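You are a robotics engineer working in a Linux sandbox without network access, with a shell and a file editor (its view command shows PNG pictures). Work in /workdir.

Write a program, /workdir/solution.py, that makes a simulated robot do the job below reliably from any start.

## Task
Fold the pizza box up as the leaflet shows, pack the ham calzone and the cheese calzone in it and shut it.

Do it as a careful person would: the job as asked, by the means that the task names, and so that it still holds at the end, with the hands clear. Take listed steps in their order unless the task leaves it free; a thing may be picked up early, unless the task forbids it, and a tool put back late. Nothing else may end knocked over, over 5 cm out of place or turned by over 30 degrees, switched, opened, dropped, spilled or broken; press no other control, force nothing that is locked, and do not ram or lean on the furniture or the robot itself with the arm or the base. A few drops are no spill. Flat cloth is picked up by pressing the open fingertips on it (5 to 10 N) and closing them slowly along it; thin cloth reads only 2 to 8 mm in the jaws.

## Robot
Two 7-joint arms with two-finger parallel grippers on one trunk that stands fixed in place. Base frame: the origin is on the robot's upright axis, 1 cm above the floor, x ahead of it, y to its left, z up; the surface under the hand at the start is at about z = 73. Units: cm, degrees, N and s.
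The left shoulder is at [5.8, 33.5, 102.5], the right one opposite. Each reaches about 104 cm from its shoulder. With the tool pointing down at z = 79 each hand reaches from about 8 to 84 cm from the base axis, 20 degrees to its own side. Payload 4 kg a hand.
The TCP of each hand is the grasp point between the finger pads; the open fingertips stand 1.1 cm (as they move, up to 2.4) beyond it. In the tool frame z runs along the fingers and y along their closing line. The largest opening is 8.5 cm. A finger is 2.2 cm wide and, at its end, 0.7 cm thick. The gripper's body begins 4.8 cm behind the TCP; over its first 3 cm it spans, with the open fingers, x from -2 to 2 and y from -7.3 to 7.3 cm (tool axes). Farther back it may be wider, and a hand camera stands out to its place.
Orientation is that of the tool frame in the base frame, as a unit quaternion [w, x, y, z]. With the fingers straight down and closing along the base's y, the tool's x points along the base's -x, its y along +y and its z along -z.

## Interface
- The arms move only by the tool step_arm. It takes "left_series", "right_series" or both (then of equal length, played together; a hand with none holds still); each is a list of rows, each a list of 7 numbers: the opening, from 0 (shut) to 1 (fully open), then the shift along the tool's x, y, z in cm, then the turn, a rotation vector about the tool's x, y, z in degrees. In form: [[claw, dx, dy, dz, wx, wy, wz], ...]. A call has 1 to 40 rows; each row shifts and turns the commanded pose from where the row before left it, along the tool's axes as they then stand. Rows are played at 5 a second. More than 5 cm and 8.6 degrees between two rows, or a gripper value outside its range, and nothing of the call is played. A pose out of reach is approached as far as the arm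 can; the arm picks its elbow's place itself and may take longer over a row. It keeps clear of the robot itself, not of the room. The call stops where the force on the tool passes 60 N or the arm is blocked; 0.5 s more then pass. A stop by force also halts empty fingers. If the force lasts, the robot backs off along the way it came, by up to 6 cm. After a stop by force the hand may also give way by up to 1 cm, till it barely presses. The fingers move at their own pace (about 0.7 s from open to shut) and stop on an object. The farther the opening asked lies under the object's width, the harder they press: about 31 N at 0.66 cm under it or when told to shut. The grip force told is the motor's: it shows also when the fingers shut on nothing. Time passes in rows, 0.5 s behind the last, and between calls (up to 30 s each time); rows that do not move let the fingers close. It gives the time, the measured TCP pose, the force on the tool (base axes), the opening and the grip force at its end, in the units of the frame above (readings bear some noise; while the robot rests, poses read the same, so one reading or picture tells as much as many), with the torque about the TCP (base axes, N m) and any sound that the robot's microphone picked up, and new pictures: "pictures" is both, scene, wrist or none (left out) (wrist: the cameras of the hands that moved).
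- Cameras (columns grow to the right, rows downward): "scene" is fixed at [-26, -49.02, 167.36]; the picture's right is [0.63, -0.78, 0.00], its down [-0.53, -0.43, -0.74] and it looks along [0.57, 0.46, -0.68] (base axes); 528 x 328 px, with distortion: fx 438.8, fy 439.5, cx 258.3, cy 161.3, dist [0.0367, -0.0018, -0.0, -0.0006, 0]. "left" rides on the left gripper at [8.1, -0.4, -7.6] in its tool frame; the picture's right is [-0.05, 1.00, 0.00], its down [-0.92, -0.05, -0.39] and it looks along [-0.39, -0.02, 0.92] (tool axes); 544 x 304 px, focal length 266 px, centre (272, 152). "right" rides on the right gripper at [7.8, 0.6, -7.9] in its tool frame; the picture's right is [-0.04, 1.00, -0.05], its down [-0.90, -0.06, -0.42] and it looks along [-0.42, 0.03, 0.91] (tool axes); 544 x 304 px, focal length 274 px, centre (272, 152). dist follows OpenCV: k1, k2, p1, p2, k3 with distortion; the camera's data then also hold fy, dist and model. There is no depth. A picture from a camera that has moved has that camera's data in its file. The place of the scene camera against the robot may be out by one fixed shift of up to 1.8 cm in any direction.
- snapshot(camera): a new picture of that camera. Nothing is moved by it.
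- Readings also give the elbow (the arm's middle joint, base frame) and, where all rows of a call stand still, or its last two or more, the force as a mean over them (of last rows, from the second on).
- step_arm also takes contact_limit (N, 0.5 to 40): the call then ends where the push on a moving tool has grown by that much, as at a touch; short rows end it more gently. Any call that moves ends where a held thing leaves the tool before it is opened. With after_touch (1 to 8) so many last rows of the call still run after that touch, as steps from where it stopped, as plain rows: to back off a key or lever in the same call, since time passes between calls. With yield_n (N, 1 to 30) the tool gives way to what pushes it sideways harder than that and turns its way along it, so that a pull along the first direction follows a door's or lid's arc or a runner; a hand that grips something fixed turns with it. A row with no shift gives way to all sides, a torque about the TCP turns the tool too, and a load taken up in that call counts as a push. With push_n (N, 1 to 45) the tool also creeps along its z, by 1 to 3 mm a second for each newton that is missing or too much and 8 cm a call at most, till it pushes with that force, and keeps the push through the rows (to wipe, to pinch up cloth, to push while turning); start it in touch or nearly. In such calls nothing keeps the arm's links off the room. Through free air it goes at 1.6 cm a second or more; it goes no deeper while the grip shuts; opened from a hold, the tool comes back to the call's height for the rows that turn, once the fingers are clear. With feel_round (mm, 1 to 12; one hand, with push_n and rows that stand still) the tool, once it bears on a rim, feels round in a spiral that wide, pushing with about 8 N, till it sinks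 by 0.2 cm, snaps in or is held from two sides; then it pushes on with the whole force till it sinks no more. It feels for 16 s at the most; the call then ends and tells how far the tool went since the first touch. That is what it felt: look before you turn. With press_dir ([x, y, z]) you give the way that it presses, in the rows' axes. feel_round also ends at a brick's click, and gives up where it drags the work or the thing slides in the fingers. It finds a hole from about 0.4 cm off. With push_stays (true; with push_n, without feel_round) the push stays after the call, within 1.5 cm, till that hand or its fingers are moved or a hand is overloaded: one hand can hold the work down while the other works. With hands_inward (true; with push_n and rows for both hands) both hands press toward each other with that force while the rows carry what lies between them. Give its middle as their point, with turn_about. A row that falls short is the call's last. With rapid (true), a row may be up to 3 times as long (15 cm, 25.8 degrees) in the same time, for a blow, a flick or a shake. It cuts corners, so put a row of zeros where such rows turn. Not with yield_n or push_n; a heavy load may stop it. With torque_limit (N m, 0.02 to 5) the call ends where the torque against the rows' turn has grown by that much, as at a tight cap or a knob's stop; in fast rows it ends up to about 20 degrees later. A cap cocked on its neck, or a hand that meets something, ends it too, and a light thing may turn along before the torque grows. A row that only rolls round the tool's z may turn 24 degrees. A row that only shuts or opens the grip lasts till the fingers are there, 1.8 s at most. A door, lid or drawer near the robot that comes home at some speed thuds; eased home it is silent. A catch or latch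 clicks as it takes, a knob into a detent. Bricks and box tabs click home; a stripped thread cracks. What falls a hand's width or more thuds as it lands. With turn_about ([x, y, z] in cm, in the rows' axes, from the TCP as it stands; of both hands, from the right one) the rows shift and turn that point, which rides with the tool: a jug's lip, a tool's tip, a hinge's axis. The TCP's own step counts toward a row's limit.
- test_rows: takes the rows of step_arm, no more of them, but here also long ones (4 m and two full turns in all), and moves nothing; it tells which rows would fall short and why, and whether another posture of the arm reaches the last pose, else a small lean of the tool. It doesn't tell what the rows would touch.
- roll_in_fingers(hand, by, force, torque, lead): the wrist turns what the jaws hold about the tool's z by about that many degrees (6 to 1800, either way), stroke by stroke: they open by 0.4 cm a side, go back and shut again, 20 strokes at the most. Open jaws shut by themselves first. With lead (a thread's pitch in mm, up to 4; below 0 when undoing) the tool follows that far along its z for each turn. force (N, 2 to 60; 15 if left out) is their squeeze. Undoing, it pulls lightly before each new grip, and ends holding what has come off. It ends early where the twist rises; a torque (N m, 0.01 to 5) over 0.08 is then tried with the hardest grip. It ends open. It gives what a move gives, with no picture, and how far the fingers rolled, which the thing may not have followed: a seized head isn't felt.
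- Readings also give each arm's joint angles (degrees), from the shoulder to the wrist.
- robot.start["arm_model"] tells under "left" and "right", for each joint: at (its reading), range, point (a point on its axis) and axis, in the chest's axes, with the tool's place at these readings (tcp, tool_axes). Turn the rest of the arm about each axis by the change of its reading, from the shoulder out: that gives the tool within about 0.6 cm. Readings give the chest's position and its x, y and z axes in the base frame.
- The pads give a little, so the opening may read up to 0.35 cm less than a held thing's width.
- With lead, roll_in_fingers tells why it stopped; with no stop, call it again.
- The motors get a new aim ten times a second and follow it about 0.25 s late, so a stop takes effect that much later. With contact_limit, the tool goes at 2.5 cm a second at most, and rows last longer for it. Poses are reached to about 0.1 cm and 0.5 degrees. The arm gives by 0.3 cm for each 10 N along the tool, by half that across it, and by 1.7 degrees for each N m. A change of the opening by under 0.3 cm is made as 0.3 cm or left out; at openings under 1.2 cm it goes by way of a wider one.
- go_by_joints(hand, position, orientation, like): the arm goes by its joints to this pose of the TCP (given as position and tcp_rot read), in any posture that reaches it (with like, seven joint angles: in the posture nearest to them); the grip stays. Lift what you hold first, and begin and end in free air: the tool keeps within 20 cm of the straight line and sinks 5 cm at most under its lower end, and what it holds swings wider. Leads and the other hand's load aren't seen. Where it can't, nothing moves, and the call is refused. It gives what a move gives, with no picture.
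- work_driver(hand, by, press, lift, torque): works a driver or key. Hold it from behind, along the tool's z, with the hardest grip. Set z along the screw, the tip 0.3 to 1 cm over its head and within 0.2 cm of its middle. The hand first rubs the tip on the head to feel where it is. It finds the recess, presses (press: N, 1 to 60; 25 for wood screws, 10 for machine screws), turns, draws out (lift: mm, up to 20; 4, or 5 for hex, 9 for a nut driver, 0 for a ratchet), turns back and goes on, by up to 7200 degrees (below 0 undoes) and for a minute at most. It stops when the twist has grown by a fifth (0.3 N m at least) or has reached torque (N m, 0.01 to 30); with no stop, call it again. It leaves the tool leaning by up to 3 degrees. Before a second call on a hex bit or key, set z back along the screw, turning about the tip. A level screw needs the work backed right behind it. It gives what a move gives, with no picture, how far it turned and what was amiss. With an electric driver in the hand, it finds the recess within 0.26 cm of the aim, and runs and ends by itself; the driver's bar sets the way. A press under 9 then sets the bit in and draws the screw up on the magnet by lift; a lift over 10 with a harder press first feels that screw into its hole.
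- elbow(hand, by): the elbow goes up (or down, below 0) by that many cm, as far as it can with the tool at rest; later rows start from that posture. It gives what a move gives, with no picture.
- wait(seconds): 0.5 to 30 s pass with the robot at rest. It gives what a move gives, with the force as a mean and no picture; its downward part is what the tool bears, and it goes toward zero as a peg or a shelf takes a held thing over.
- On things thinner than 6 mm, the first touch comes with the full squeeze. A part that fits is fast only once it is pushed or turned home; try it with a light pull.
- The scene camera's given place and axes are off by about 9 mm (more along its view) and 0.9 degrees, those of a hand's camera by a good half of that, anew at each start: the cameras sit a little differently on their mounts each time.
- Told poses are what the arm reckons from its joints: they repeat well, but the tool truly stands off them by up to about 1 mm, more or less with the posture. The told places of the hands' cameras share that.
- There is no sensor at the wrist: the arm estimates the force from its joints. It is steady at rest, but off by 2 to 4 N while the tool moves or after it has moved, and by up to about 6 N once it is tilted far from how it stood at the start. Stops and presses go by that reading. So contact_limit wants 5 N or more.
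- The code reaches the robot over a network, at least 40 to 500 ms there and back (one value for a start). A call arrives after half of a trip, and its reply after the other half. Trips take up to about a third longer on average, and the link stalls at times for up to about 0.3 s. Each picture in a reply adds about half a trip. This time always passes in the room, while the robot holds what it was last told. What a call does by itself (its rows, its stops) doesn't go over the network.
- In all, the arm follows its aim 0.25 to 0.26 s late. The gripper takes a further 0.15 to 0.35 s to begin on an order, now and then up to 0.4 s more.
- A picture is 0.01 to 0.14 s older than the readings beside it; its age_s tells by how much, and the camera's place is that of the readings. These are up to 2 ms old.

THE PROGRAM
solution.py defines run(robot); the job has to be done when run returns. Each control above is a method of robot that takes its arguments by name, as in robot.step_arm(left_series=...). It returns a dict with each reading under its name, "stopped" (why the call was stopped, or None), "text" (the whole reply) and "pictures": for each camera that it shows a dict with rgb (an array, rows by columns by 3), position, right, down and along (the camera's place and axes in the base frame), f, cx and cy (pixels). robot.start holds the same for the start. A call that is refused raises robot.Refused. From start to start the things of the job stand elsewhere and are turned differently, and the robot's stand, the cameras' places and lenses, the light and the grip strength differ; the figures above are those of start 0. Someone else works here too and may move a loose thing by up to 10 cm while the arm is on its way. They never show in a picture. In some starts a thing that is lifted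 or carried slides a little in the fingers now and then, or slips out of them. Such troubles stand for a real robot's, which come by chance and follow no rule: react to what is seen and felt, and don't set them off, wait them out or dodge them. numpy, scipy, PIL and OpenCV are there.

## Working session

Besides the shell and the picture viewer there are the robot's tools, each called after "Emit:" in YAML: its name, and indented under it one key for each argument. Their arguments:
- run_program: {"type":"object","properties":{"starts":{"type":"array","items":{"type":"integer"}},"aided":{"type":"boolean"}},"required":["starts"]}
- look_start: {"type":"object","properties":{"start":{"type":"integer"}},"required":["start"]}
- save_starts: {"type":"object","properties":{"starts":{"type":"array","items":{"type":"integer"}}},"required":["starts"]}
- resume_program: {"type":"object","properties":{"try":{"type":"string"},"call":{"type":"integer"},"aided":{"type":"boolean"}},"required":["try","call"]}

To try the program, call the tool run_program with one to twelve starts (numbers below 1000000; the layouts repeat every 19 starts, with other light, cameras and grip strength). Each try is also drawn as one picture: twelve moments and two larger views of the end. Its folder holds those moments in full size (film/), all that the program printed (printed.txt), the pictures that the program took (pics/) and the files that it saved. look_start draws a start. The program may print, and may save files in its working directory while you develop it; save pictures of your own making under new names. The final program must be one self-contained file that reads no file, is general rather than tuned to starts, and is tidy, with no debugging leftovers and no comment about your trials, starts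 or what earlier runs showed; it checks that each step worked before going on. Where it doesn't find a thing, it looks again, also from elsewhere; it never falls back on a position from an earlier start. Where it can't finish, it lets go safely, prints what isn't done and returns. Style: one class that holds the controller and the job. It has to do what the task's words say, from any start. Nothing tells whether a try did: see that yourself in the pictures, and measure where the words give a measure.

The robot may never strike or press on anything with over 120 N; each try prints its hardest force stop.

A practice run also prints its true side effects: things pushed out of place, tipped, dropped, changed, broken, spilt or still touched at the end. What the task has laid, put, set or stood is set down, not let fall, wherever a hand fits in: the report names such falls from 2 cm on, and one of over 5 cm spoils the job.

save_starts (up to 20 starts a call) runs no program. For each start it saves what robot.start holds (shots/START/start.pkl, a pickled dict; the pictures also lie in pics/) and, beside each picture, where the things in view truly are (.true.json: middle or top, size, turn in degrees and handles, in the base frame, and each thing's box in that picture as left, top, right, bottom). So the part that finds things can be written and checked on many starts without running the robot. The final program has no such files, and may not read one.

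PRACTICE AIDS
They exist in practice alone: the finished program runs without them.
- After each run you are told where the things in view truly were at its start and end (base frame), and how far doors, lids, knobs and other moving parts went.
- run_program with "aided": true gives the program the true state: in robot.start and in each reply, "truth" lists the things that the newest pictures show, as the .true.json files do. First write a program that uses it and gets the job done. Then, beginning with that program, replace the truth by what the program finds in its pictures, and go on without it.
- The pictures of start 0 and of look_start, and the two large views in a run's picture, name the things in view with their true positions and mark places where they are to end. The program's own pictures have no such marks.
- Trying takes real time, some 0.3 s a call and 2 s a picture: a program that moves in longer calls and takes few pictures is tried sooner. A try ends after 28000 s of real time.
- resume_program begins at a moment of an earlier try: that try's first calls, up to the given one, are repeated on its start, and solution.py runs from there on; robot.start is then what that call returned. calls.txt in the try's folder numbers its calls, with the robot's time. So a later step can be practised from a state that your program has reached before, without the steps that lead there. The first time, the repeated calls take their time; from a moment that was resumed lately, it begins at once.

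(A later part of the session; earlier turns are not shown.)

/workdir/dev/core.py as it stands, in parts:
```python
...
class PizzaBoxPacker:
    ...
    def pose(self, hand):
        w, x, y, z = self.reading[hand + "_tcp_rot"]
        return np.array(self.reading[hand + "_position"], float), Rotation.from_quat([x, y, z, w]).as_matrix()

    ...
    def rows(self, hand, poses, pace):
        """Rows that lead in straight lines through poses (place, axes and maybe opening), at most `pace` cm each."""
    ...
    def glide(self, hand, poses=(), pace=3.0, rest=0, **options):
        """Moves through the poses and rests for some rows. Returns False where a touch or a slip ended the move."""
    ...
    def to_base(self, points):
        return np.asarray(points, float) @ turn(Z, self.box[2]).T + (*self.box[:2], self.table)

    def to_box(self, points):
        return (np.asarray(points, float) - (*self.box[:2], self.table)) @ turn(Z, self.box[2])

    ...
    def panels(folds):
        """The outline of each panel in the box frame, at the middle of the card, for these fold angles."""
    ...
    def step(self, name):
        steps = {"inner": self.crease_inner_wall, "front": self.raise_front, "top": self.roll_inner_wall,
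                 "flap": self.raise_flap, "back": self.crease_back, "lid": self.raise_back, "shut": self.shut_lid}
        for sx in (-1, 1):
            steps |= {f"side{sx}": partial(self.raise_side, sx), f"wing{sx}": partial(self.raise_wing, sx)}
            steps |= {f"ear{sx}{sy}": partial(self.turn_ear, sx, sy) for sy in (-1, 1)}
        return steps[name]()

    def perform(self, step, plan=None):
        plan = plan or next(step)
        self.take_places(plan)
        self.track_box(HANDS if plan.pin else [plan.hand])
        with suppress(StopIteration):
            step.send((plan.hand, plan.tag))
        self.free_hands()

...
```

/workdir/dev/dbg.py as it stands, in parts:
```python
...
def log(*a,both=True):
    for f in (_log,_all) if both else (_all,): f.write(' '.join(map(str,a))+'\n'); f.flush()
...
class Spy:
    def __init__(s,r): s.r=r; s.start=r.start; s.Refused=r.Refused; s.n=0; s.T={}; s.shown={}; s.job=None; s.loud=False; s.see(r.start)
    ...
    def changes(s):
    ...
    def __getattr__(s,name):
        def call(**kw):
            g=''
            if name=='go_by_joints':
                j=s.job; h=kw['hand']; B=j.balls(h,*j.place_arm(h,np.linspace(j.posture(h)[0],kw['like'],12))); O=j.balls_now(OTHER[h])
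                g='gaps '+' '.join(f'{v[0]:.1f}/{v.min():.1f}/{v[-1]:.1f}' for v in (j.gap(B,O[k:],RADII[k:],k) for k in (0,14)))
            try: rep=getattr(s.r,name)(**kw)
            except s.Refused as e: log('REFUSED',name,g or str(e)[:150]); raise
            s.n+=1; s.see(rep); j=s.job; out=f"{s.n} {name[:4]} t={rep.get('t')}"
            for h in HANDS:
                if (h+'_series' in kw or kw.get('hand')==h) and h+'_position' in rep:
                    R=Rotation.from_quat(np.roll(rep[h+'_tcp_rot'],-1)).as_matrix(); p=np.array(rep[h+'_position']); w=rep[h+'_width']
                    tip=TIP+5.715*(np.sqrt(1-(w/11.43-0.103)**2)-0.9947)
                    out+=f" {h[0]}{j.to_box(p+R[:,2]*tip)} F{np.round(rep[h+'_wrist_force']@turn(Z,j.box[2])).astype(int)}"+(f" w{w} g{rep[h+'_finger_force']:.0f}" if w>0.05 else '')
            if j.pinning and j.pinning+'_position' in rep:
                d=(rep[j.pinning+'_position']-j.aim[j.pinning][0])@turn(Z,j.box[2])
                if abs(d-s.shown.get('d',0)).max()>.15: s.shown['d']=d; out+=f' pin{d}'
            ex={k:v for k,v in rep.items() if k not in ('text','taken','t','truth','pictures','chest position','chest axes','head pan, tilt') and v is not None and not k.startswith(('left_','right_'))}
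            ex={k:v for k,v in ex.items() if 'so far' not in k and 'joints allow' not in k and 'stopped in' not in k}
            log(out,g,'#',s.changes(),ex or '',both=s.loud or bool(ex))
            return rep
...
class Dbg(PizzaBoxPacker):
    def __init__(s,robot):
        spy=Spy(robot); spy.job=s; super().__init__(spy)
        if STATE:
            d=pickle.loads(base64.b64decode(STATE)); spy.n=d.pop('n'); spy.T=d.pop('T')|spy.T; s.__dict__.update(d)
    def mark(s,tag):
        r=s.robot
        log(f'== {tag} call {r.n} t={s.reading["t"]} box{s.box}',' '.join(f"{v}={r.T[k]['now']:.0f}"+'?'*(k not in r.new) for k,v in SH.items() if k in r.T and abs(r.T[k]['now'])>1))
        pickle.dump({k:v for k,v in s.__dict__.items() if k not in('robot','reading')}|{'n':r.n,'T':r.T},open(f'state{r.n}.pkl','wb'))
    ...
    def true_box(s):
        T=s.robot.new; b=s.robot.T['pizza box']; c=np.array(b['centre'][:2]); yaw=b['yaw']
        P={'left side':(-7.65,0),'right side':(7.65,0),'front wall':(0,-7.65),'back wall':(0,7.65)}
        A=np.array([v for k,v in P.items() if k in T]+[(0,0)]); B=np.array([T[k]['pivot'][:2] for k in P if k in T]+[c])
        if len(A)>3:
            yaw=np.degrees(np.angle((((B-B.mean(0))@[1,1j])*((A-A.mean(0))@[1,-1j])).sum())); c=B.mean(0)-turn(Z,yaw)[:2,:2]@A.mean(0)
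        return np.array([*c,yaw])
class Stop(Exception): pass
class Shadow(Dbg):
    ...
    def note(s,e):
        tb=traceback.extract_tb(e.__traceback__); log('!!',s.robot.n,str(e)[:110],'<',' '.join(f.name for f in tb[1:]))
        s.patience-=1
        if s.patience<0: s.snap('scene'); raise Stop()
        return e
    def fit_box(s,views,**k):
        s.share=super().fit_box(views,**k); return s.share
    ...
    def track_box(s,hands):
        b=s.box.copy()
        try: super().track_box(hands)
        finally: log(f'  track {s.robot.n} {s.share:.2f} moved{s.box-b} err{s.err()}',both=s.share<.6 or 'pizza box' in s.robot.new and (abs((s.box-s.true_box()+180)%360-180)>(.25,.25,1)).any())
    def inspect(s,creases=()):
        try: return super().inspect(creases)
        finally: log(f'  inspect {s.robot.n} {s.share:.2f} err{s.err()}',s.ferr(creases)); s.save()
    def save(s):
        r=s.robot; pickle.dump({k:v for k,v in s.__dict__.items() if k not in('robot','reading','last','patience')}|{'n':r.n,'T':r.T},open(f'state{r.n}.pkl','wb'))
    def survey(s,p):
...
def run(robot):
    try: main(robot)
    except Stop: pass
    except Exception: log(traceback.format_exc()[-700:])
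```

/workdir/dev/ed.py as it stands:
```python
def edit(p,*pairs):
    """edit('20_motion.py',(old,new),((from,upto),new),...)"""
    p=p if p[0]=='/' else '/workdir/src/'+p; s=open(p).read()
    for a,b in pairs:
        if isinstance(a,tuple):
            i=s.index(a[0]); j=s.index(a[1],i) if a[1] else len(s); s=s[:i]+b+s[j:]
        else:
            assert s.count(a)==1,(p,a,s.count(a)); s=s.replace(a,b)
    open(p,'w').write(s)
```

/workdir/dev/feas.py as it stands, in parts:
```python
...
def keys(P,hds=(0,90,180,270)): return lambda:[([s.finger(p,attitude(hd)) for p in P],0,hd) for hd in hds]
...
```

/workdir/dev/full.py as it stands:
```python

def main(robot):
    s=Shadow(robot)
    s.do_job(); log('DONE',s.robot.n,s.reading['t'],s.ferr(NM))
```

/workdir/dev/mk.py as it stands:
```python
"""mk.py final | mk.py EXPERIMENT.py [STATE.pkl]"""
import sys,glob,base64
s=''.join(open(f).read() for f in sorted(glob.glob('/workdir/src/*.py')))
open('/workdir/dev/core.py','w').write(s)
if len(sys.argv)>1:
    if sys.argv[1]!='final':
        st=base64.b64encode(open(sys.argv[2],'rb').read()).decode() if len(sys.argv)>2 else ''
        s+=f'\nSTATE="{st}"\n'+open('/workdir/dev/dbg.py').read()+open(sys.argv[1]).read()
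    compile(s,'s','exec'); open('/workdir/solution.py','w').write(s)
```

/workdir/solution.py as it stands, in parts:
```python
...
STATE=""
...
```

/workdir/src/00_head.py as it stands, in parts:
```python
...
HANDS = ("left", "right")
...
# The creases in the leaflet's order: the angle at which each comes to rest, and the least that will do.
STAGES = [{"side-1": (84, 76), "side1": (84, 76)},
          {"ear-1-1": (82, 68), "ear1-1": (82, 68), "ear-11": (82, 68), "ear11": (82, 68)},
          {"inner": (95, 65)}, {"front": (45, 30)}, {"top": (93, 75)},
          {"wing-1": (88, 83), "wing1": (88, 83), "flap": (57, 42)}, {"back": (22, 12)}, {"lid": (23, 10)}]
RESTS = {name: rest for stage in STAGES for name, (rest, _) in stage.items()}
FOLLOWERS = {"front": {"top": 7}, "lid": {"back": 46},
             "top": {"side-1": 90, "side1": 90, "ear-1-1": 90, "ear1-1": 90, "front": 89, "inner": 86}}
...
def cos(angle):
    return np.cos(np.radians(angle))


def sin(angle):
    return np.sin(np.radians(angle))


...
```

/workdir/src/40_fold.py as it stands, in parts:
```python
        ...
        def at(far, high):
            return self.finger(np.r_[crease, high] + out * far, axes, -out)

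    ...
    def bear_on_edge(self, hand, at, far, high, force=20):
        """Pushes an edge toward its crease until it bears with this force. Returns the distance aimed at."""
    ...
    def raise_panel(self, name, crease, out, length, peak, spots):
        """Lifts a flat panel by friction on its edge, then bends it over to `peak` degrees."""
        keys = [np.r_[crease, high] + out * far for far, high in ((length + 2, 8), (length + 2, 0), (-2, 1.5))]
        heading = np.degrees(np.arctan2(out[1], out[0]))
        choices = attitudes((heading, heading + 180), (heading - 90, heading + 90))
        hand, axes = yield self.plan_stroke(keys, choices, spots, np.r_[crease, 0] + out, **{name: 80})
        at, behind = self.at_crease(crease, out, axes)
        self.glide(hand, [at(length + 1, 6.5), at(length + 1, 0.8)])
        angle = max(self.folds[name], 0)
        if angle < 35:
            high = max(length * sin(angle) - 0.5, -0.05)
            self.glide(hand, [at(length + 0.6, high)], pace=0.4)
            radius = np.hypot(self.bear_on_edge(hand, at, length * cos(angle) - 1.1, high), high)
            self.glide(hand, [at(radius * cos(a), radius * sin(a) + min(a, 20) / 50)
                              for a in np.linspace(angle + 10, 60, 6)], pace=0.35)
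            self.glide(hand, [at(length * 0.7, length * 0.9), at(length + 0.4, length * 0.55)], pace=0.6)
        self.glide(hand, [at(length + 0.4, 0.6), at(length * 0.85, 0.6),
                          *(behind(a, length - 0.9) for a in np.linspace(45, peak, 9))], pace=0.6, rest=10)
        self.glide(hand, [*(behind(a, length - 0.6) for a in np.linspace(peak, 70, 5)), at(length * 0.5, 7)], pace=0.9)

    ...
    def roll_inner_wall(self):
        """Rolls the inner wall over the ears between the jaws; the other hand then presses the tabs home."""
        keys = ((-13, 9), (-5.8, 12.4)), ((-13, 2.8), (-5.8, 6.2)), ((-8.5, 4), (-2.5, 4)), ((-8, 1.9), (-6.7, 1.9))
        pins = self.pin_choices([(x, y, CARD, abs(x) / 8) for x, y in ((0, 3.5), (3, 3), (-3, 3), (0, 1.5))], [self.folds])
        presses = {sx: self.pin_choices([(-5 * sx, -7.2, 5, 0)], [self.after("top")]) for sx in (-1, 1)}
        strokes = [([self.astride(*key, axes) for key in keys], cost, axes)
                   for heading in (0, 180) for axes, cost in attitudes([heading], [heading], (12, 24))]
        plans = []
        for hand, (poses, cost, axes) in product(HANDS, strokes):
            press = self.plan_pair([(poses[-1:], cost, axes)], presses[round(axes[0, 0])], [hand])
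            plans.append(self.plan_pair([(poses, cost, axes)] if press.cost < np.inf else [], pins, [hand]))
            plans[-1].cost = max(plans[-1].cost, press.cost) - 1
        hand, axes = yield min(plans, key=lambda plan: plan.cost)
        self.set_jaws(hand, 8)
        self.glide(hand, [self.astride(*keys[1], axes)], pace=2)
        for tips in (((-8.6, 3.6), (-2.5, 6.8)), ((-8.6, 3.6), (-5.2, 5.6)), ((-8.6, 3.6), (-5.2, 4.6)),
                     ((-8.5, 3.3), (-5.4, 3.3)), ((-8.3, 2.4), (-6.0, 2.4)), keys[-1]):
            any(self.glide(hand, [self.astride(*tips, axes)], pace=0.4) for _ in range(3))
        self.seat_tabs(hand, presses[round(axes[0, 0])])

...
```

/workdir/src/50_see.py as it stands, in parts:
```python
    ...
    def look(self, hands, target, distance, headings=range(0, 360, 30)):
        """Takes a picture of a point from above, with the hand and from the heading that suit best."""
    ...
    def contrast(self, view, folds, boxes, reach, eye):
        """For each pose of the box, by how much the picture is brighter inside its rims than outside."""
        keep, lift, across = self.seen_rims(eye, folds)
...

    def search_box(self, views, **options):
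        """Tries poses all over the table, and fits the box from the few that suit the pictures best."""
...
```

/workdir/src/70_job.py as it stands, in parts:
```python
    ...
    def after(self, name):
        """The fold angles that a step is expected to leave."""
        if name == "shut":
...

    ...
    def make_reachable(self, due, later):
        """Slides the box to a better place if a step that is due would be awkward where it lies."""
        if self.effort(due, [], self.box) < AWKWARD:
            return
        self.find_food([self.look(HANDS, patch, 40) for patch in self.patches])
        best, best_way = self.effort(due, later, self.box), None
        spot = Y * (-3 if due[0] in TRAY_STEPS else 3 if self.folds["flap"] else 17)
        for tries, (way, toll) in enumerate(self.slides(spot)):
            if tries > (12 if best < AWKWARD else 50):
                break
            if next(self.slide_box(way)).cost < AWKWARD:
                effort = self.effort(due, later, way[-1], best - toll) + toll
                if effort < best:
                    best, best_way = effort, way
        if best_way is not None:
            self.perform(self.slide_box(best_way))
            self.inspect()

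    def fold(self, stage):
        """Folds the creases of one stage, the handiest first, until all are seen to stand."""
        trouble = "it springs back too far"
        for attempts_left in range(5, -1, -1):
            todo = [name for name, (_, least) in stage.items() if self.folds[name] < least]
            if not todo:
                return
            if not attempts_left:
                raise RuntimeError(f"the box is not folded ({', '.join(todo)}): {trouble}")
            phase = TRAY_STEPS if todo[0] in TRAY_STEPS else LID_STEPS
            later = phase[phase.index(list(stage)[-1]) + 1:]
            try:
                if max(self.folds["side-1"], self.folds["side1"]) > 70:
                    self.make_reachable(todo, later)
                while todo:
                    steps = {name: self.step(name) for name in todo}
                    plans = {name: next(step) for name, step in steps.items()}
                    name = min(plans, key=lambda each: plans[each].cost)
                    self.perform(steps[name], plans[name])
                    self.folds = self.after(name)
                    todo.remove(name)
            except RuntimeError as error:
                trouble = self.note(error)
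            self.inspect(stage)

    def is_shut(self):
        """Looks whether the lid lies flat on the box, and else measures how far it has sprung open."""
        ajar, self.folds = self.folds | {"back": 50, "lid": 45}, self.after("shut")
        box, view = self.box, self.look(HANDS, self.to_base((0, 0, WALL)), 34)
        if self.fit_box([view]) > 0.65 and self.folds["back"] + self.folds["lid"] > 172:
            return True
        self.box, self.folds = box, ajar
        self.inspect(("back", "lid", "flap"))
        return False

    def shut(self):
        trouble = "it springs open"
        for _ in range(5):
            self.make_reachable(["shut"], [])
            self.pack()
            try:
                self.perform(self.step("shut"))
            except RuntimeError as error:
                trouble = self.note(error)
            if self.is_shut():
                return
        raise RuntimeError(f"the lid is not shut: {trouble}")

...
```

```bash
cd /workdir; cat > dev/e1.py <<'E'
def main(robot):
    s=Shadow(robot)
    play=s.play
    def p(rows,**o):
        r=play(rows,**o)
        if 186<=s.robot.n<=190: log(s.robot.n,len(rows['right']),s.to_box(s.aim['right'][0]),s.to_box(s.pose('right')[0]),s.reading['right_joint angles'],[l for l in s.reading['text'].split('\n') if not l.startswith(('left_','right_','chest','t:','truth'))][:4])
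        if s.robot.n>=190: raise Stop()
        return r
    s.play=p
    s.perform(s.step('top'))
E
python3 dev/mk.py dev/e1.py runs/051_start10/state173.pkl
```

```text
(no output)
```

Emit:
resume_program:
  try: "051_start10"
  call: 173
  aided: true

```text
start 10: the program ran to its end; ended at 402 s after 0 calls; force stops 0; side effects: none; picture: runs/052_start10/film.png
truly, at the start (base frame, cm): pizza box middle [50.1, 11.2, 73.7], turned -59.0 degrees; ham calzone middle [65.9, -8.0, 75.9], turned -34.0 degrees; pizza box inside top [50.3, 11.3, 73.8], turned -59.0 degrees; cheese calzone middle [74.9, -9.8, 75.9], turned 115.0 degrees; pizza box left back ear middle [53.4, 24.7, 73.7], turned to 0.0 degrees (shut 90.0, open 0.0); pizza box left side middle [45.0, 19.6, 73.7], turned to 0.0 degrees (shut 90.0, open 0.0); pizza box back wall middle [58.5, 16.3, 73.7], turned to -0.0 degrees (shut 90.0, open 0.0); pizza box left lid wing middle [62.2, 28.8, 73.7], turned to 0.0 degrees (shut 90.0, open 0.0); pizza box left front ear middle [36.5, 14.4, 73.7], turned to -0.0 degrees (shut 90.0, open 0.0); pizza box lid middle [66.5, 21.1, 73.7], turned to 0.0 degrees (shut 90.0, open 0.0); pizza box front wall middle [41.7, 6.1, 73.7], turned to -0.0 degrees (shut 90.0, open 0.0); pizza box wall top middle [39.6, 4.8, 73.7], turned to -0.0 degrees (shut 90.0, open 0.0); pizza box right back ear middle [63.5, 7.9, 73.7], turned to 0.0 degrees (shut 90.0, open 0.0); pizza box right side middle [55.2, 2.8, 73.7], turned to 0.0 degrees (shut 90.0, open 0.0); pizza box right front ear middle [46.6, -2.4, 73.7], turned to -0.0 degrees (shut 90.0, open 0.0); pizza box inner wall middle [37.5, 3.6, 73.7], turned to -0.0 degrees (shut 90.0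, open 0.0)
truly, at the end (base frame, cm): pizza box middle [50.7, 11.4, 73.7], turned -58.0 degrees; ham calzone middle [65.9, -8.0, 75.9], turned -34.0 degrees; pizza box inside top [50.8, 11.5, 73.8], turned -58.0 degrees; cheese calzone middle [74.9, -9.8, 75.9], turned 115.0 degrees; pizza box inner wall middle [42.4, 6.3, 78.8], turned to 79.1 degrees (shut 90.0, open 0.0); pizza box left back ear middle [54.2, 20.3, 76.3], turned to 81.7 degrees (shut 90.0, open 0.0); pizza box left side middle [46.4, 18.3, 75.8], turned to 76.5 degrees (shut 90.0, open 0.0); pizza box wall top middle [41.3, 5.6, 76.9], turned to 9.5 degrees (shut 90.0, open 0.0); pizza box left front ear middle [41.3, 12.1, 76.4], turned to 82.4 degrees (shut 90.0, open 0.0); pizza box right front ear middle [47.2, 2.6, 76.5], turned to 85.3 degrees (shut 90.0, open 0.0); pizza box front wall middle [42.8, 6.5, 75.2], turned to 43.6 degrees (shut 90.0, open 0.0); pizza box left lid wing middle [62.6, 29.1, 73.7], turned to 0.0 degrees (shut 90.0, open 0.0); pizza box right side middle [55.0, 4.4, 75.8], turned to 74.3 degrees (shut 90.0, open 0.0); pizza box right back ear middle [60.2, 10.3, 76.4], turned to 84.1 degrees (shut 90.0, open 0.0); pizza box back wall middle [59.1, 16.5, 73.7], turned to 0.0 degrees (shut 90.0, open 0.0); pizza box lid middle [67.0, 21.4, 73.7], turned to -0.0 degrees (shut 90.0, open 0.0)
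truly, parts that move: pizza box left back ear turns from 90 (shut) to 0 (open) degrees: 0 at the start, -28 to 150.1 on the way, 81.7 at the end; pizza box left side turns from 90 (shut) to 0 (open) degrees: 0 at the start, 0 to 146.8 on the way, 76.5 at the end; pizza box back wall turns from 90 (shut) to 0 (open) degrees: -0 at the start, -0 to -0 on the way, 0 at the end; pizza box left lid wing turns from 90 (shut) to 0 (open) degrees: 0 at the start, 0 to 0 on the way, 0 at the end; pizza box left front ear turns from 90 (shut) to 0 (open) degrees: -0 at the start, -28 to 151.9 on the way, 82.4 at the end; pizza box lid turns from 90 (shut) to 0 (open) degrees: 0 at the start, 0 to 0 on the way, -0 at the end; pizza box front wall turns from 90 (shut) to 0 (open) degrees: -0 at the start, -0.1 to 86.1 on the way, 43.6 at the end; pizza box wall top turns from 90 (shut) to 0 (open) degrees: -0 at the start, -0 to 25.6 on the way, 9.5 at the end
```

```bash
cd /workdir; d=$(ls -d runs/* | tail -1); cut -c1-500 $d/log.txt; tail -14 $d/all.txt | grep step | cut -c1-150
```

```text
Traceback (most recent call last):
  File "solution.py", line 1495, in run
    try: main(robot)
         ~~~~^^^^^^^
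  File "solution.py", line 1499, in main
    s=Shadow(robot)
  File "solution.py", line 1438, in __init__
    spy=Spy(robot); spy.job=s; super().__init__(spy)
                               ~~~~~~~~~~~~~~~~^^^^^
  File "solution.py", line 123, in __init__
    picture = robot.start["pictures"][hand]
              ~~~~~~~~~~~~~~~~~~~~~~~^^^^^^
KeyError: 'left'
```

```bash
cd /workdir/dev; python3 - <<'E'
from ed import edit
edit('/workdir/dev/dbg.py',(("        spy=Spy(robot); spy.job=s;","    def mark("),'''        spy=Spy(robot); spy.job=s
        if STATE:
            d=pickle.loads(base64.b64decode(STATE)); spy.n=d.pop('n'); spy.T=d.pop('T')|spy.T; s.__dict__.update(d); s.robot=spy
            s.reading=spy.wait(seconds=0.5)
        else: super().__init__(spy)
'''))
E
cd ..; python3 dev/mk.py dev/e1.py runs/051_start10/state173.pkl
```

```text
(no output)
```

Emit:
resume_program:
  try: "051_start10"
  call: 173
  aided: true

```text
start 10: the program ran to its end; ended at 407 s after 3 calls; force stops 0; side effects: none; picture: runs/053_start10/film.png
truly, at the start (base frame, cm): pizza box middle [50.1, 11.2, 73.7], turned -59.0 degrees; ham calzone middle [65.9, -8.0, 75.9], turned -34.0 degrees; pizza box inside top [50.3, 11.3, 73.8], turned -59.0 degrees; cheese calzone middle [74.9, -9.8, 75.9], turned 115.0 degrees; pizza box left back ear middle [53.4, 24.7, 73.7], turned to 0.0 degrees (shut 90.0, open 0.0); pizza box left side middle [45.0, 19.6, 73.7], turned to 0.0 degrees (shut 90.0, open 0.0); pizza box back wall middle [58.5, 16.3, 73.7], turned to -0.0 degrees (shut 90.0, open 0.0); pizza box left lid wing middle [62.2, 28.8, 73.7], turned to 0.0 degrees (shut 90.0, open 0.0); pizza box left front ear middle [36.5, 14.4, 73.7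], turned to -0.0 degrees (shut 90.0, open 0.0); pizza box lid middle [66.5, 21.1, 73.7], turned to 0.0 degrees (shut 90.0, open 0.0); pizza box front wall middle [41.7, 6.1, 73.7], turned to -0.0 degrees (shut 90.0, open 0.0); pizza box wall top middle [39.6, 4.8, 73.7], turned to -0.0 degrees (shut 90.0, open 0.0); pizza box right back ear middle [63.5, 7.9, 73.7], turned to 0.0 degrees (shut 90.0, open 0.0); pizza box right side middle [55.2, 2.8, 73.7], turned to 0.0 degrees (shut 90.0, open 0.0); pizza box right front ear middle [46.6, -2.4, 73.7], turned to -0.0 degrees (shut 90.0, open 0.0); pizza box inner wall middle [37.5, 3.6, 73.7], turned to -0.0 degrees (shut 90.0, open 0.0)
truly, at the end (base frame, cm): pizza box middle [50.7, 11.4, 73.7], turned -58.0 degrees; ham calzone middle [65.9, -8.0, 75.9], turned -34.0 degrees; pizza box inside top [50.8, 11.5, 73.8], turned -58.0 degrees; cheese calzone middle [74.9, -9.8, 75.9], turned 115.0 degrees; pizza box left back ear middle [54.2, 20.3, 76.3], turned to 81.7 degrees (shut 90.0, open 0.0); pizza box left side middle [46.4, 18.3, 75.8], turned to 76.5 degrees (shut 90.0, open 0.0); pizza box right back ear middle [60.2, 10.3, 76.4], turned to 84.1 degrees (shut 90.0, open 0.0); pizza box back wall middle [59.1, 16.5, 73.7], turned to 0.0 degrees (shut 90.0, open 0.0); pizza box left front ear middle [41.3, 12.1, 76.4], turned to 82.4 degrees (shut 90.0, open 0.0); pizza box inner wall middle [42.4, 6.3, 78.8], turned to 79.1 degrees (shut 90.0, open 0.0); pizza box right side middle [55.0, 4.4, 75.8], turned to 74.3 degrees (shut 90.0, open 0.0); pizza box front wall middle [42.8, 6.5, 75.2], turned to 43.6 degrees (shut 90.0, open 0.0); pizza box right front ear middle [47.2, 2.6, 76.5], turned to 85.3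 degrees (shut 90.0, open 0.0); pizza box wall top middle [41.3, 5.6, 76.9], turned to 9.5 degrees (shut 90.0, open 0.0); pizza box lid middle [67.0, 21.4, 73.7], turned to -0.0 degrees (shut 90.0, open 0.0); pizza box left lid wing middle [62.6, 29.1, 73.7], turned to 0.0 degrees (shut 90.0, open 0.0)
truly, parts that move: pizza box left back ear turns from 90 (shut) to 0 (open) degrees: 0 at the start, 0 to 81.7 on the way, 81.7 at the end; pizza box left side turns from 90 (shut) to 0 (open) degrees: 0 at the start, 0 to 76.5 on the way, 76.5 at the end; pizza box back wall turns from 90 (shut) to 0 (open) degrees: -0 at the start, -0 to -0 on the way, 0 at the end; pizza box left lid wing turns from 90 (shut) to 0 (open) degrees: 0 at the start, 0 to 0 on the way, 0 at the end; pizza box left front ear turns from 90 (shut) to 0 (open) degrees: -0 at the start, -0 to 82.4 on the way, 82.4 at the end; pizza box lid turns from 90 (shut) to 0 (open) degrees: 0 at the start, 0 to 0 on the way, -0 at the end; pizza box front wall turns from 90 (shut) to 0 (open) degrees: -0 at the start, -0 to 43.6 on the way, 43.6 at the end; pizza box wall top turns from 90 (shut) to 0 (open) degrees: -0 at the start, -0 to 9.5 on the way, 9.5 at the end
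```

```bash
cd /workdir; d=$(ls -d runs/* | tail -1); cut -c1-500 $d/log.txt; tail -14 $d/all.txt | grep step | cut -c1-150
```

```text
174 roll_inner_wall  r c2.0 lean 24 14
x(hands)
         ~~~~~~~~~~~~~~~~~^^^^^^^
  File "solution.py", line 990, in track_box
    share = self.fit_box([self.view(hand) for hand in hands])
                          ~~~~~~~~~^^^^^^
  File "solution.py", line 1473, in view
    if len(a)<2 or not a[1]: pickle.dump((s.reading|{'pictures':None},s.robot.new,s.true_box(),{k:x for k,x in s.__dict__.items() if k not in('robot','reading','last')}),open(f'view{s.robot.n}.pkl','wb'))
                             ~~~~~~~~~~~^^^^^^^^^^^^^^^^^^^^^^^^^^^^^^^^^^^^^^^^^^^^^^^^^^^^^^^^^^^^^^^^^^^^^^^^^^^^^^^^^^^^^^^^^^^^^^^^^^^^^^^^^^^^^^^^^^^^^^^^^^^^^^^^^^^^^^^^^^^^^^^^^^^^^^^^^^^^^^^^^^^^
AttributeError: Can't get local object 'main.<locals>.p'
```

```bash
cd /workdir/dev; python3 - <<'E'
from ed import edit
edit('/workdir/dev/dbg.py',("for k,x in s.__dict__.items() if k not in('robot','reading','last')}","for k,x in s.__dict__.items() if k not in('robot','reading','last') and not callable(x)}"),
("if k not in('robot','reading','last','patience')}","if k not in('robot','reading','last','patience') and not callable(v)}"),
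("""            ex={k:v for k,v in ex.items() if 'so far' not in k and 'joints allow' not in k and 'stopped in' not in k}
            log(out,g,'#',s.changes(),ex or '',both=s.loud or bool(ex))""","""            ex={k[:150]:str(v)[:90] for k,v in ex.items() if 'stopped in' not in k}
            log(out,g,'#',s.changes(),ex or '',both=s.loud or any('so far' not in k and 'joints allow' not in k and not ('changed by as much' in v and s.n<25) for k,v in ex.items()))"""),
("(abs((s.box-s.true_box()+180)%360-180)>(.25,.25,1))","(abs((s.box-s.true_box()+180)%360-180)>(.4,.4,1.5))"),("s.share<.6 or","s.share<.55 or"),
("log(traceback.format_exc()[-700:])","log('\\n'.join(l[:160] for l in traceback.format_exc().split('\\n') if '^^' not in l)[-700:])"))
edit('40_fold.py',(("        if angle < 35:","        self.glide(hand, [at(length + 0.4, 0.6)"),'''        high = max(length * sin(angle) - 0.7, -0.05)
        for top in (40, 60):
            if angle < top - 25:
                self.glide(hand, [at(length + 0.6, 0.8), at(length + 0.6, high)], pace=0.6)
                radius = np.hypot(self.bear_on_edge(hand, at, length * cos(angle) - 1.1, high), high)
                self.glide(hand, [at(radius * cos(a), radius * sin(a) + min(a, 20) / 50)
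                                  for a in np.linspace(angle + 10, top, top // 10)], pace=0.5)
                self.glide(hand, [at(length * cos(top - 15), length * top / 66), at(length + 0.5, length * top / 110)], pace=0.6)
'''),
("((-8.5, 4), (-2.5, 4)), ((-8, 1.9)","((-8.3, 4.2), (-4.6, 6.4)), ((-8, 1.9)"),
(("        for tips in (((-8.6, 3.6)","                     ((-8.5, 3.3)"),"        for tips in (((-8.3, 4.2), (-2.5, 7)), keys[2], ((-8.3, 4), (-5, 5.4)), ((-8.4, 3.6), (-5.1, 4.6)),\n"))
edit('00_head.py',(('FOLLOWERS = {','TRAY_STEPS'),'''FOLLOWERS = {"side-1": {"ear-1-1": -12, "ear-11": -12}, "side1": {"ear1-1": -12, "ear11": -12}, "inner": {"top": 10},
             "top": {"side-1": 90, "side1": 90, "ear-1-1": 90, "ear1-1": 90, "front": 89, "inner": 86}, "lid": {"back": 46}}
OUTCOMES = {"top": {"front": range(35, 75, 5), "top": (10, 35)}, "lid": {"back": range(10, 65, 4), "lid": range(0, 40, 6)},
            "shut": {"back": range(40, 91, 5), "lid": range(20, 80, 5)}}
'''),('(84, 76), "side1": (84, 76)','(81, 74), "side1": (81, 74)'),('"inner": (95, 65)','"inner": (86, 65)'))
edit('50_see.py',(("    def inspect(",None),'''    def outcomes(self, step):
        """The fold angles that a step may have left, the expected ones first."""
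        spans = OUTCOMES.get(step, {step: range(0, 96, 3)})
        return [self.after(step)] + [self.folds | dict(zip(spans, angles)) for angles in product(*spans.values())]

    def inspect(self, steps=()):
        """Looks at the box from above, finds it wherever it has gone and measures what these steps have done."""
        box, lid_end = self.box, self.panels(self.folds)["lid"][1]
        target = (0, lid_end[1] / 2 * (self.folds["top"] > 75 and "top" not in steps), lid_end[2] / 2)
        for distance, headings in ((32, range(0, 360, 30)), (50, (0, 180)), (50, (90, 270))):
            self.box = box
            view = self.look(HANDS, self.to_base(target), distance, headings)
            for search in (False, True):
                if search and not self.search_box([view]):
                    break
                self.fit_box([view])
                eye = self.to_box(view.place)
                for step in steps:
                    outcomes = self.outcomes(step)
                    scores = np.ravel([self.contrast(view, folds, self.box[None], 0.2, eye) for folds in outcomes])
                    self.folds = outcomes[scores.argmax() * (scores.max() > scores[0] + 1)]
                if self.fit_box([view]) > 0.65:
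                    return view
        raise RuntimeError("the box cannot be found")
'''))
edit('70_job.py',(("    def is_shut(","    def shut("),""),("            if self.is_shut():\n","            self.inspect([\"shut\"])\n            if self.folds[\"back\"] + self.folds[\"lid\"] > 172:\n"),
('''                self.perform(self.step("shut"))
''','''                self.perform(self.step("shut"))
                self.folds = self.after("shut")
'''),("range(5, -1, -1)","range(7, -1, -1)"))
edit('/workdir/dev/dbg.py',("        s.patience-=1\n","        s.patience-='work is out of reach' not in str(e)\n"))
E
cd ..; python3 dev/mk.py dev/full.py
```

```text
(no output)
```

Emit:
run_program:
  starts: [8,0,10,12]
  aided: true

```text
start 8: the program ran to its end; ended at 882 s after 415 calls; force stops 0; side effects: none; picture: runs/054_start8/film.png
truly, at the start (base frame, cm): pizza box middle [40.5, 12.3, 74.8], turned -89.0 degrees; ham calzone middle [53.9, -9.2, 77.0], turned 110.0 degrees; pizza box inside top [40.7, 12.3, 75.0], turned -89.0 degrees; cheese calzone middle [43.9, -10.2, 77.0], turned -165.0 degrees; baking board middle [49.1, -10.7, 75.2], turned -89.0 degrees; pizza box left back ear middle [50.2, 22.2, 74.8], turned to 0.0 degrees (shut 90.0, open 0.0); pizza box back wall middle [50.4, 12.4, 74.8], turned to -0.0 degrees (shut 90.0, open 0.0); pizza box left lid wing middle [59.8, 21.4, 74.8], turned to 0.0 degrees (shut 90.0, open 0.0); pizza box left side middle [40.4, 22.1, 74.8], turned to 0.0 degrees (shut 90.0, open 0.0); pizza box lid middle [59.7, 12.6, 74.8], turned to -0.0 degrees (shut 90.0, open 0.0); pizza box right back ear middle [50.4, 2.7, 74.8], turned to 0.0 degrees (shut 90.0, open 0.0); pizza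 box right lid wing middle [60.1, 3.7, 74.8], turned to 0.0 degrees (shut 90.0, open 0.0); pizza box lid flap middle [68.5, 12.7, 74.8], turned to 0.0 degrees (shut 90.0, open 0.0); pizza box right side middle [40.7, 2.5, 74.8], turned to 0.0 degrees (shut 90.0, open 0.0); pizza box left front ear middle [30.4, 22.0, 74.8], turned to -0.0 degrees (shut 90.0, open 0.0); pizza box front wall middle [30.7, 12.2, 74.8], turned to -0.0 degrees (shut 90.0, open 0.0)
truly, at the end (base frame, cm): pizza box middle [41.4, 11.8, 74.8], turned -68.0 degrees; ham calzone middle [42.4, 9.5, 76.2], turned 21.0 degrees; pizza box inside top [41.5, 11.9, 75.0], turned -68.0 degrees; cheese calzone middle [40.7, 14.9, 76.2], turned -158.0 degrees; pizza box lid middle [53.7, 16.9, 84.5], turned to 23.6 degrees (shut 90.0, open 0.0); pizza box lid flap middle [55.4, 17.5, 92.6], turned to 52.1 degrees (shut 90.0, open 0.0); pizza box right lid wing middle [55.1, 9.7, 85.4], turned to 90.1 degrees (shut 90.0, open 0.0); pizza box left lid wing middle [49.7, 23.1, 85.4], turned to 87.6 degrees (shut 90.0, open 0.0); pizza box back wall middle [49.9, 15.3, 76.4], turned to 44.8 degrees (shut 90.0, open 0.0); pizza box right back ear middle [50.3, 9.8, 77.0], turned to 85.6 degrees (shut 90.0, open 0.0); pizza box left back ear middle [46.3, 19.5, 77.0], turned to 85.7 degrees (shut 90.0, open 0.0); pizza box right side middle [44.3, 4.7, 77.0], turned to 89.4 degrees (shut 90.0, open 0.0); pizza box left side middle [38.5, 18.9, 77.0], turned to 89.4 degrees (shut 90.0, open 0.0); pizza box wall top middle [34.6, 9.1, 79.1], turned to 90.7 degrees (shut 90.0, open 0.0); pizza box inner wall middle [34.9, 9.2, 77.0], turned to 88.3 degrees (shut 90.0, open 0.0); pizza box front wall middle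 [34.2, 8.9, 77.0], turned to 89.3 degrees (shut 90.0, open 0.0)
truly, parts that move: pizza box left back ear turns from 90 (shut) to 0 (open) degrees: 0 at the start, -43.5 to 155.4 on the way, 85.7 at the end; pizza box back wall turns from 90 (shut) to 0 (open) degrees: -0 at the start, -0.9 to 90.6 on the way, 44.8 at the end; pizza box left lid wing turns from 90 (shut) to 0 (open) degrees: 0 at the start, 0 to 158.6 on the way, 87.6 at the end; pizza box left side turns from 90 (shut) to 0 (open) degrees: 0 at the start, 0 to 150.7 on the way, 89.4 at the end; pizza box lid turns from 90 (shut) to 0 (open) degrees: -0 at the start, -10.2 to 50.8 on the way, 23.6 at the end; pizza box right back ear turns from 90 (shut) to 0 (open) degrees: 0 at the start, -24.7 to 148.3 on the way, 85.6 at the end; pizza box right lid wing turns from 90 (shut) to 0 (open) degrees: 0 at the start, 0 to 162.7 on the way, 90.1 at the end; pizza box lid flap turns from 90 (shut) to 0 (open) degrees: 0 at the start, 0 to 97 on the way, 52.1 at the end

start 0: the program ran to its end; ended at 714 s after 298 calls; force stops 0; side effects: none; picture: runs/054_start0/film.png
truly, at the start (base frame, cm): pizza box middle [42.9, 13.3, 73.2], turned -129.0 degrees; ham calzone middle [43.5, -13.1, 75.2], turned 135.0 degrees; pizza box inside top [43.0, 13.2, 73.3], turned -129.0 degrees; cheese calzone middle [32.9, -13.6, 75.2], turned 67.0 degrees; pizza box left side middle [49.1, 20.9, 73.2], turned to 0.0 degrees (shut 90.0, open 0.0); pizza box right lid wing middle [52.3, -5.8, 73.2], turned to 0.0 degrees (shut 90.0, open 0.0); baking board middle [38.5, -12.9, 73.5], turned -96.0 degrees; pizza box left back ear middle [56.6, 14.7, 73.2], turned to 0.0 degrees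 (shut 90.0, open 0.0); pizza box left front ear middle [41.3, 27.3, 73.2], turned to -0.0 degrees (shut 90.0, open 0.0); pizza box back wall middle [50.5, 7.1, 73.2], turned to -0.0 degrees (shut 90.0, open 0.0); pizza box front wall middle [35.2, 19.5, 73.2], turned to -0.0 degrees (shut 90.0, open 0.0); pizza box right back ear middle [44.2, -0.4, 73.2], turned to 0.0 degrees (shut 90.0, open 0.0); pizza box lid flap middle [64.5, -4.3, 73.2], turned to 0.0 degrees (shut 90.0, open 0.0); pizza box wall top middle [33.3, 21.1, 73.2], turned to 0.0 degrees (shut 90.0, open 0.0); pizza box lid middle [57.7, 1.2, 73.2], turned to 0.0 degrees (shut 90.0, open 0.0); pizza box left lid wing middle [63.5, 7.9, 73.2], turned to 0.0 degrees (shut 90.0, open 0.0)
truly, at the end (base frame, cm): pizza box middle [44.6, 30.3, 73.2], turned 172.0 degrees; pizza box inside top [44.6, 30.1, 73.3], turned 172.0 degrees; cheese calzone middle [32.9, -13.6, 75.2], turned 67.0 degrees; pizza box lid flap middle [41.0, 3.4, 74.6], turned to 58.1 degrees (shut 90.0, open 0.0); pizza box right lid wing middle [34.9, 12.0, 74.8], turned to 89.4 degrees (shut 90.0, open 0.0); baking board middle [38.5, -12.9, 73.5], turned -96.0 degrees; pizza box lid middle [42.1, 11.3, 73.2], turned to 0.0 degrees (shut 90.0, open 0.0); pizza box left back ear middle [48.8, 22.1, 75.3], turned to 84.5 degrees (shut 90.0, open 0.0); pizza box left lid wing middle [49.2, 10.1, 74.8], turned to 88.6 degrees (shut 90.0, open 0.0); pizza box right back ear middle [38.4, 23.5, 75.3], turned to 83.5 degrees (shut 90.0, open 0.0); pizza box back wall middle [43.3, 20.6, 73.2], turned to -0.0 degrees (shut 90.0, open 0.0); pizza box left side middle [52.2, 29.3, 75.3], turned to 89.8 degrees (shut 90.0, open 0.0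); pizza box right side middle [37.1, 31.3, 75.3], turned to 89.7 degrees (shut 90.0, open 0.0); pizza box wall top middle [45.6, 37.6, 77.5], turned to 93.2 degrees (shut 90.0, open 0.0); pizza box inner wall middle [45.6, 37.2, 75.3], turned to 85.8 degrees (shut 90.0, open 0.0); pizza box left front ear middle [50.5, 36.9, 75.3], turned to 89.5 degrees (shut 90.0, open 0.0)
truly, parts that move: pizza box left side turns from 90 (shut) to 0 (open) degrees: 0 at the start, 0 to 147 on the way, 89.8 at the end; pizza box right lid wing turns from 90 (shut) to 0 (open) degrees: 0 at the start, 0 to 159.8 on the way, 89.4 at the end; pizza box left back ear turns from 90 (shut) to 0 (open) degrees: 0 at the start, -28.8 to 155.5 on the way, 84.5 at the end; pizza box left front ear turns from 90 (shut) to 0 (open) degrees: -0 at the start, -28.8 to 153.2 on the way, 89.5 at the end; pizza box back wall turns from 90 (shut) to 0 (open) degrees: -0 at the start, -1.1 to 0.1 on the way, -0 at the end; pizza box front wall turns from 90 (shut) to 0 (open) degrees: -0 at the start, -0.1 to 90.7 on the way, 89.3 at the end; pizza box right back ear turns from 90 (shut) to 0 (open) degrees: 0 at the start, -29.4 to 153.4 on the way, 83.5 at the end; pizza box lid flap turns from 90 (shut) to 0 (open) degrees: 0 at the start, 0 to 106.9 on the way, 58.1 at the end

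start 10: the program ran to its end; ended at 511 s after 231 calls; force stops 0; side effects: pizza box lid is still touched; picture: runs/054_start10/film.png
truly, at the start (base frame, cm): pizza box middle [50.1, 11.2, 73.7], turned -59.0 degrees; ham calzone middle [65.9, -8.0, 75.9], turned -34.0 degrees; pizza box inside top [50.3, 11.3, 73.8], turned -59.0 degrees; cheese calzone middle [74.9, -9.8, 75.9], turned 115.0 degrees; pizza box left back ear middle [53.4, 24.7, 73.7], turned to 0.0 degrees (shut 90.0, open 0.0); pizza box left side middle [45.0, 19.6, 73.7], turned to 0.0 degrees (shut 90.0, open 0.0); pizza box back wall middle [58.5, 16.3, 73.7], turned to -0.0 degrees (shut 90.0, open 0.0); pizza box left lid wing middle [62.2, 28.8, 73.7], turned to 0.0 degrees (shut 90.0, open 0.0); pizza box left front ear middle [36.5, 14.4, 73.7], turned to -0.0 degrees (shut 90.0, open 0.0); pizza box lid middle [66.5, 21.1, 73.7], turned to 0.0 degrees (shut 90.0, open 0.0); pizza box front wall middle [41.7, 6.1, 73.7], turned to -0.0 degrees (shut 90.0, open 0.0); pizza box wall top middle [39.6, 4.8, 73.7], turned to -0.0 degrees (shut 90.0, open 0.0); pizza box right back ear middle [63.5, 7.9, 73.7], turned to 0.0 degrees (shut 90.0, open 0.0); pizza box right side middle [55.2, 2.8, 73.7], turned to 0.0 degrees (shut 90.0, open 0.0); pizza box right front ear middle [46.6, -2.4, 73.7], turned to -0.0 degrees (shut 90.0, open 0.0); pizza box inner wall middle [37.5, 3.6, 73.7], turned to -0.0 degrees (shut 90.0, open 0.0)
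truly, at the end (base frame, cm): pizza box middle [51.2, 11.7, 73.7], turned -59.0 degrees; ham calzone middle [65.9, -8.0, 75.9], turned -34.0 degrees; pizza box inside top [51.3, 11.8, 73.8], turned -59.0 degrees; cheese calzone middle [74.9, -9.8, 75.9], turned 115.0 degrees; pizza box right lid wing middle [71.6, 15.5, 75.3], turned to 85.8 degrees (shut 90.0, open 0.0); pizza box lid middle [67.5, 21.6, 73.7], turned to 0.0 degrees (shut 90.0, open 0.0); pizza box back wall middle [59.6, 16.8, 73.7], turned to -0.0 degrees (shut 90.0, open 0.0); pizza box right back ear middle [60.4, 11.2, 75.9], turned to 83.3 degrees (shut 90.0, open 0.0); pizza box left lid wing middle [63.2, 29.3, 73.7], turned to 0.2 degrees (shut 90.0, open 0.0); pizza box lid flap middle [75.1, 26.2, 73.7], turned to 0.1 degrees (shut 90.0, open 0.0); pizza box left back ear middle [55.0, 20.2, 75.9], turned to 82.4 degrees (shut 90.0, open 0.0); pizza box right side middle [55.2, 5.1, 75.8], turned to 89.1 degrees (shut 90.0, open 0.0); pizza box left side middle [47.2, 18.3, 75.8], turned to 89.1 degrees (shut 90.0, open 0.0); pizza box wall top middle [44.9, 7.9, 78.0], turned to 87.3 degrees (shut 90.0, open 0.0); pizza box front wall middle [44.6, 7.7, 75.8], turned to 89.3 degrees (shut 90.0, open 0.0); baking board middle [70.3, -9.8, 74.1], turned -98.0 degrees
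truly, parts that move: pizza box left back ear turns from 90 (shut) to 0 (open) degrees: 0 at the start, -37 to 151.6 on the way, 82.4 at the end; pizza box left side turns from 90 (shut) to 0 (open) degrees: 0 at the start, 0 to 149 on the way, 89.1 at the end; pizza box back wall turns from 90 (shut) to 0 (open) degrees: -0 at the start, -0.1 to -0 on the way, -0 at the end; pizza box left lid wing turns from 90 (shut) to 0 (open) degrees: 0 at the start, 0 to 0.2 on the way, 0.2 at the end; pizza box left front ear turns from 90 (shut) to 0 (open) degrees: -0 at the start, -37 to 154.9 on the way, 89.5 at the end; pizza box lid turns from 90 (shut) to 0 (open) degrees: 0 at the start, 0 to 0.1 on the way, 0 at the end; pizza box front wall turns from 90 (shut) to 0 (open) degrees: -0 at the start, -0.1 to 91.1 on the way, 89.3 at the end; pizza box wall top turns from 90 (shut) to 0 (open) degrees: -0 at the start, -0 to 88.7 on the way, 87.3 at the end

start 12: the program ran to its end; ended at 1016 s after 410 calls; force stops 0; side effects: pizza box back is still touched; picture: runs/054_start12/film.png
truly, at the start (base frame, cm): pizza box middle [54.7, 13.1, 75.1], turned -98.0 degrees; ham calzone middle [65.6, -7.0, 77.2], turned 45.0 degrees; pizza box inside top [54.9, 13.1, 75.2], turned -98.0 degrees; cheese calzone middle [74.1, -13.3, 77.2], turned -152.0 degrees; pizza box left front ear middle [46.1, 24.2, 75.1], turned to -0.0 degrees (shut 90.0, open 0.0); pizza box left side middle [56.1, 22.8, 75.1], turned to 0.0 degrees (shut 90.0, open 0.0); pizza box front wall middle [45.0, 14.5, 75.1], turned to -0.0 degrees (shut 90.0, open 0.0); pizza box wall top middle [42.5, 14.8, 75.1], turned to -0.0 degrees (shut 90.0, open 0.0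); pizza box inner wall middle [40.1, 15.1, 75.1], turned to -0.0 degrees (shut 90.0, open 0.0); pizza box left back ear middle [65.7, 21.5, 75.1], turned to 0.0 degrees (shut 90.0, open 0.0); pizza box right front ear middle [43.5, 4.8, 75.1], turned to -0.0 degrees (shut 90.0, open 0.0); pizza box back wall middle [64.5, 11.8, 75.1], turned to -0.0 degrees (shut 90.0, open 0.0); baking board middle [71.0, -10.7, 75.4], turned -113.0 degrees; pizza box right side middle [53.4, 3.4, 75.1], turned to 0.0 degrees (shut 90.0, open 0.0); pizza box right back ear middle [63.1, 2.1, 75.1], turned to 0.0 degrees (shut 90.0, open 0.0); pizza box left lid wing middle [75.2, 19.2, 75.1], turned to 0.0 degrees (shut 90.0, open 0.0)
truly, at the end (base frame, cm): pizza box middle [52.5, 7.1, 75.1], turned 151.0 degrees; ham calzone middle [55.0, 5.7, 76.5], turned 61.0 degrees; pizza box inside top [52.5, 7.0, 75.2], turned 151.0 degrees; cheese calzone middle [50.1, 8.5, 76.5], turned -119.0 degrees; pizza box back wall middle [47.7, -1.4, 75.1], turned to 0.0 degrees (shut 90.0, open 0.0); pizza box left back ear middle [53.4, -2.0, 77.2], turned to 84.0 degrees (shut 90.0, open 0.0); pizza box right back ear middle [44.3, 3.1, 77.2], turned to 83.4 degrees (shut 90.0, open 0.0); pizza box lid middle [43.4, -9.3, 77.2], turned to 17.5 degrees (shut 90.0, open 0.0); pizza box left lid wing middle [49.8, -12.6, 78.9], turned to 88.8 degrees (shut 90.0, open 0.0); pizza box left side middle [59.2, 3.4, 77.2], turned to 89.8 degrees (shut 90.0, open 0.0); pizza box right lid wing middle [37.1, -5.5, 78.9], turned to 87.7 degrees (shut 90.0, open 0.0); pizza box right side middle [45.9, 10.9, 77.2], turned to 90.0 degrees (shut 90.0, open 0.0); pizza box inner wall middle [56.0, 13.2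, 77.2], turned to 85.9 degrees (shut 90.0, open 0.0); pizza box wall top middle [56.1, 13.5, 79.4], turned to 93.2 degrees (shut 90.0, open 0.0); pizza box front wall middle [56.3, 13.8, 77.2], turned to 89.3 degrees (shut 90.0, open 0.0); pizza box lid flap middle [39.8, -15.6, 81.0], turned to 58.1 degrees (shut 90.0, open 0.0)
truly, parts that move: pizza box left front ear turns from 90 (shut) to 0 (open) degrees: -0 at the start, -27.9 to 152 on the way, 89.5 at the end; pizza box left side turns from 90 (shut) to 0 (open) degrees: 0 at the start, 0 to 146.7 on the way, 89.8 at the end; pizza box front wall turns from 90 (shut) to 0 (open) degrees: -0 at the start, -0 to 90.7 on the way, 89.3 at the end; pizza box wall top turns from 90 (shut) to 0 (open) degrees: -0 at the start, -0.5 to 95.1 on the way, 93.2 at the end; pizza box inner wall turns from 90 (shut) to 0 (open) degrees: -0 at the start, -1.1 to 154.3 on the way, 85.9 at the end; pizza box left back ear turns from 90 (shut) to 0 (open) degrees: 0 at the start, -27.9 to 153.7 on the way, 84 at the end; pizza box right front ear turns from 90 (shut) to 0 (open) degrees: -0 at the start, -28.4 to 153.4 on the way, 89.5 at the end; pizza box back wall turns from 90 (shut) to 0 (open) degrees: -0 at the start, -0.6 to 90.6 on the way, 0 at the end
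```

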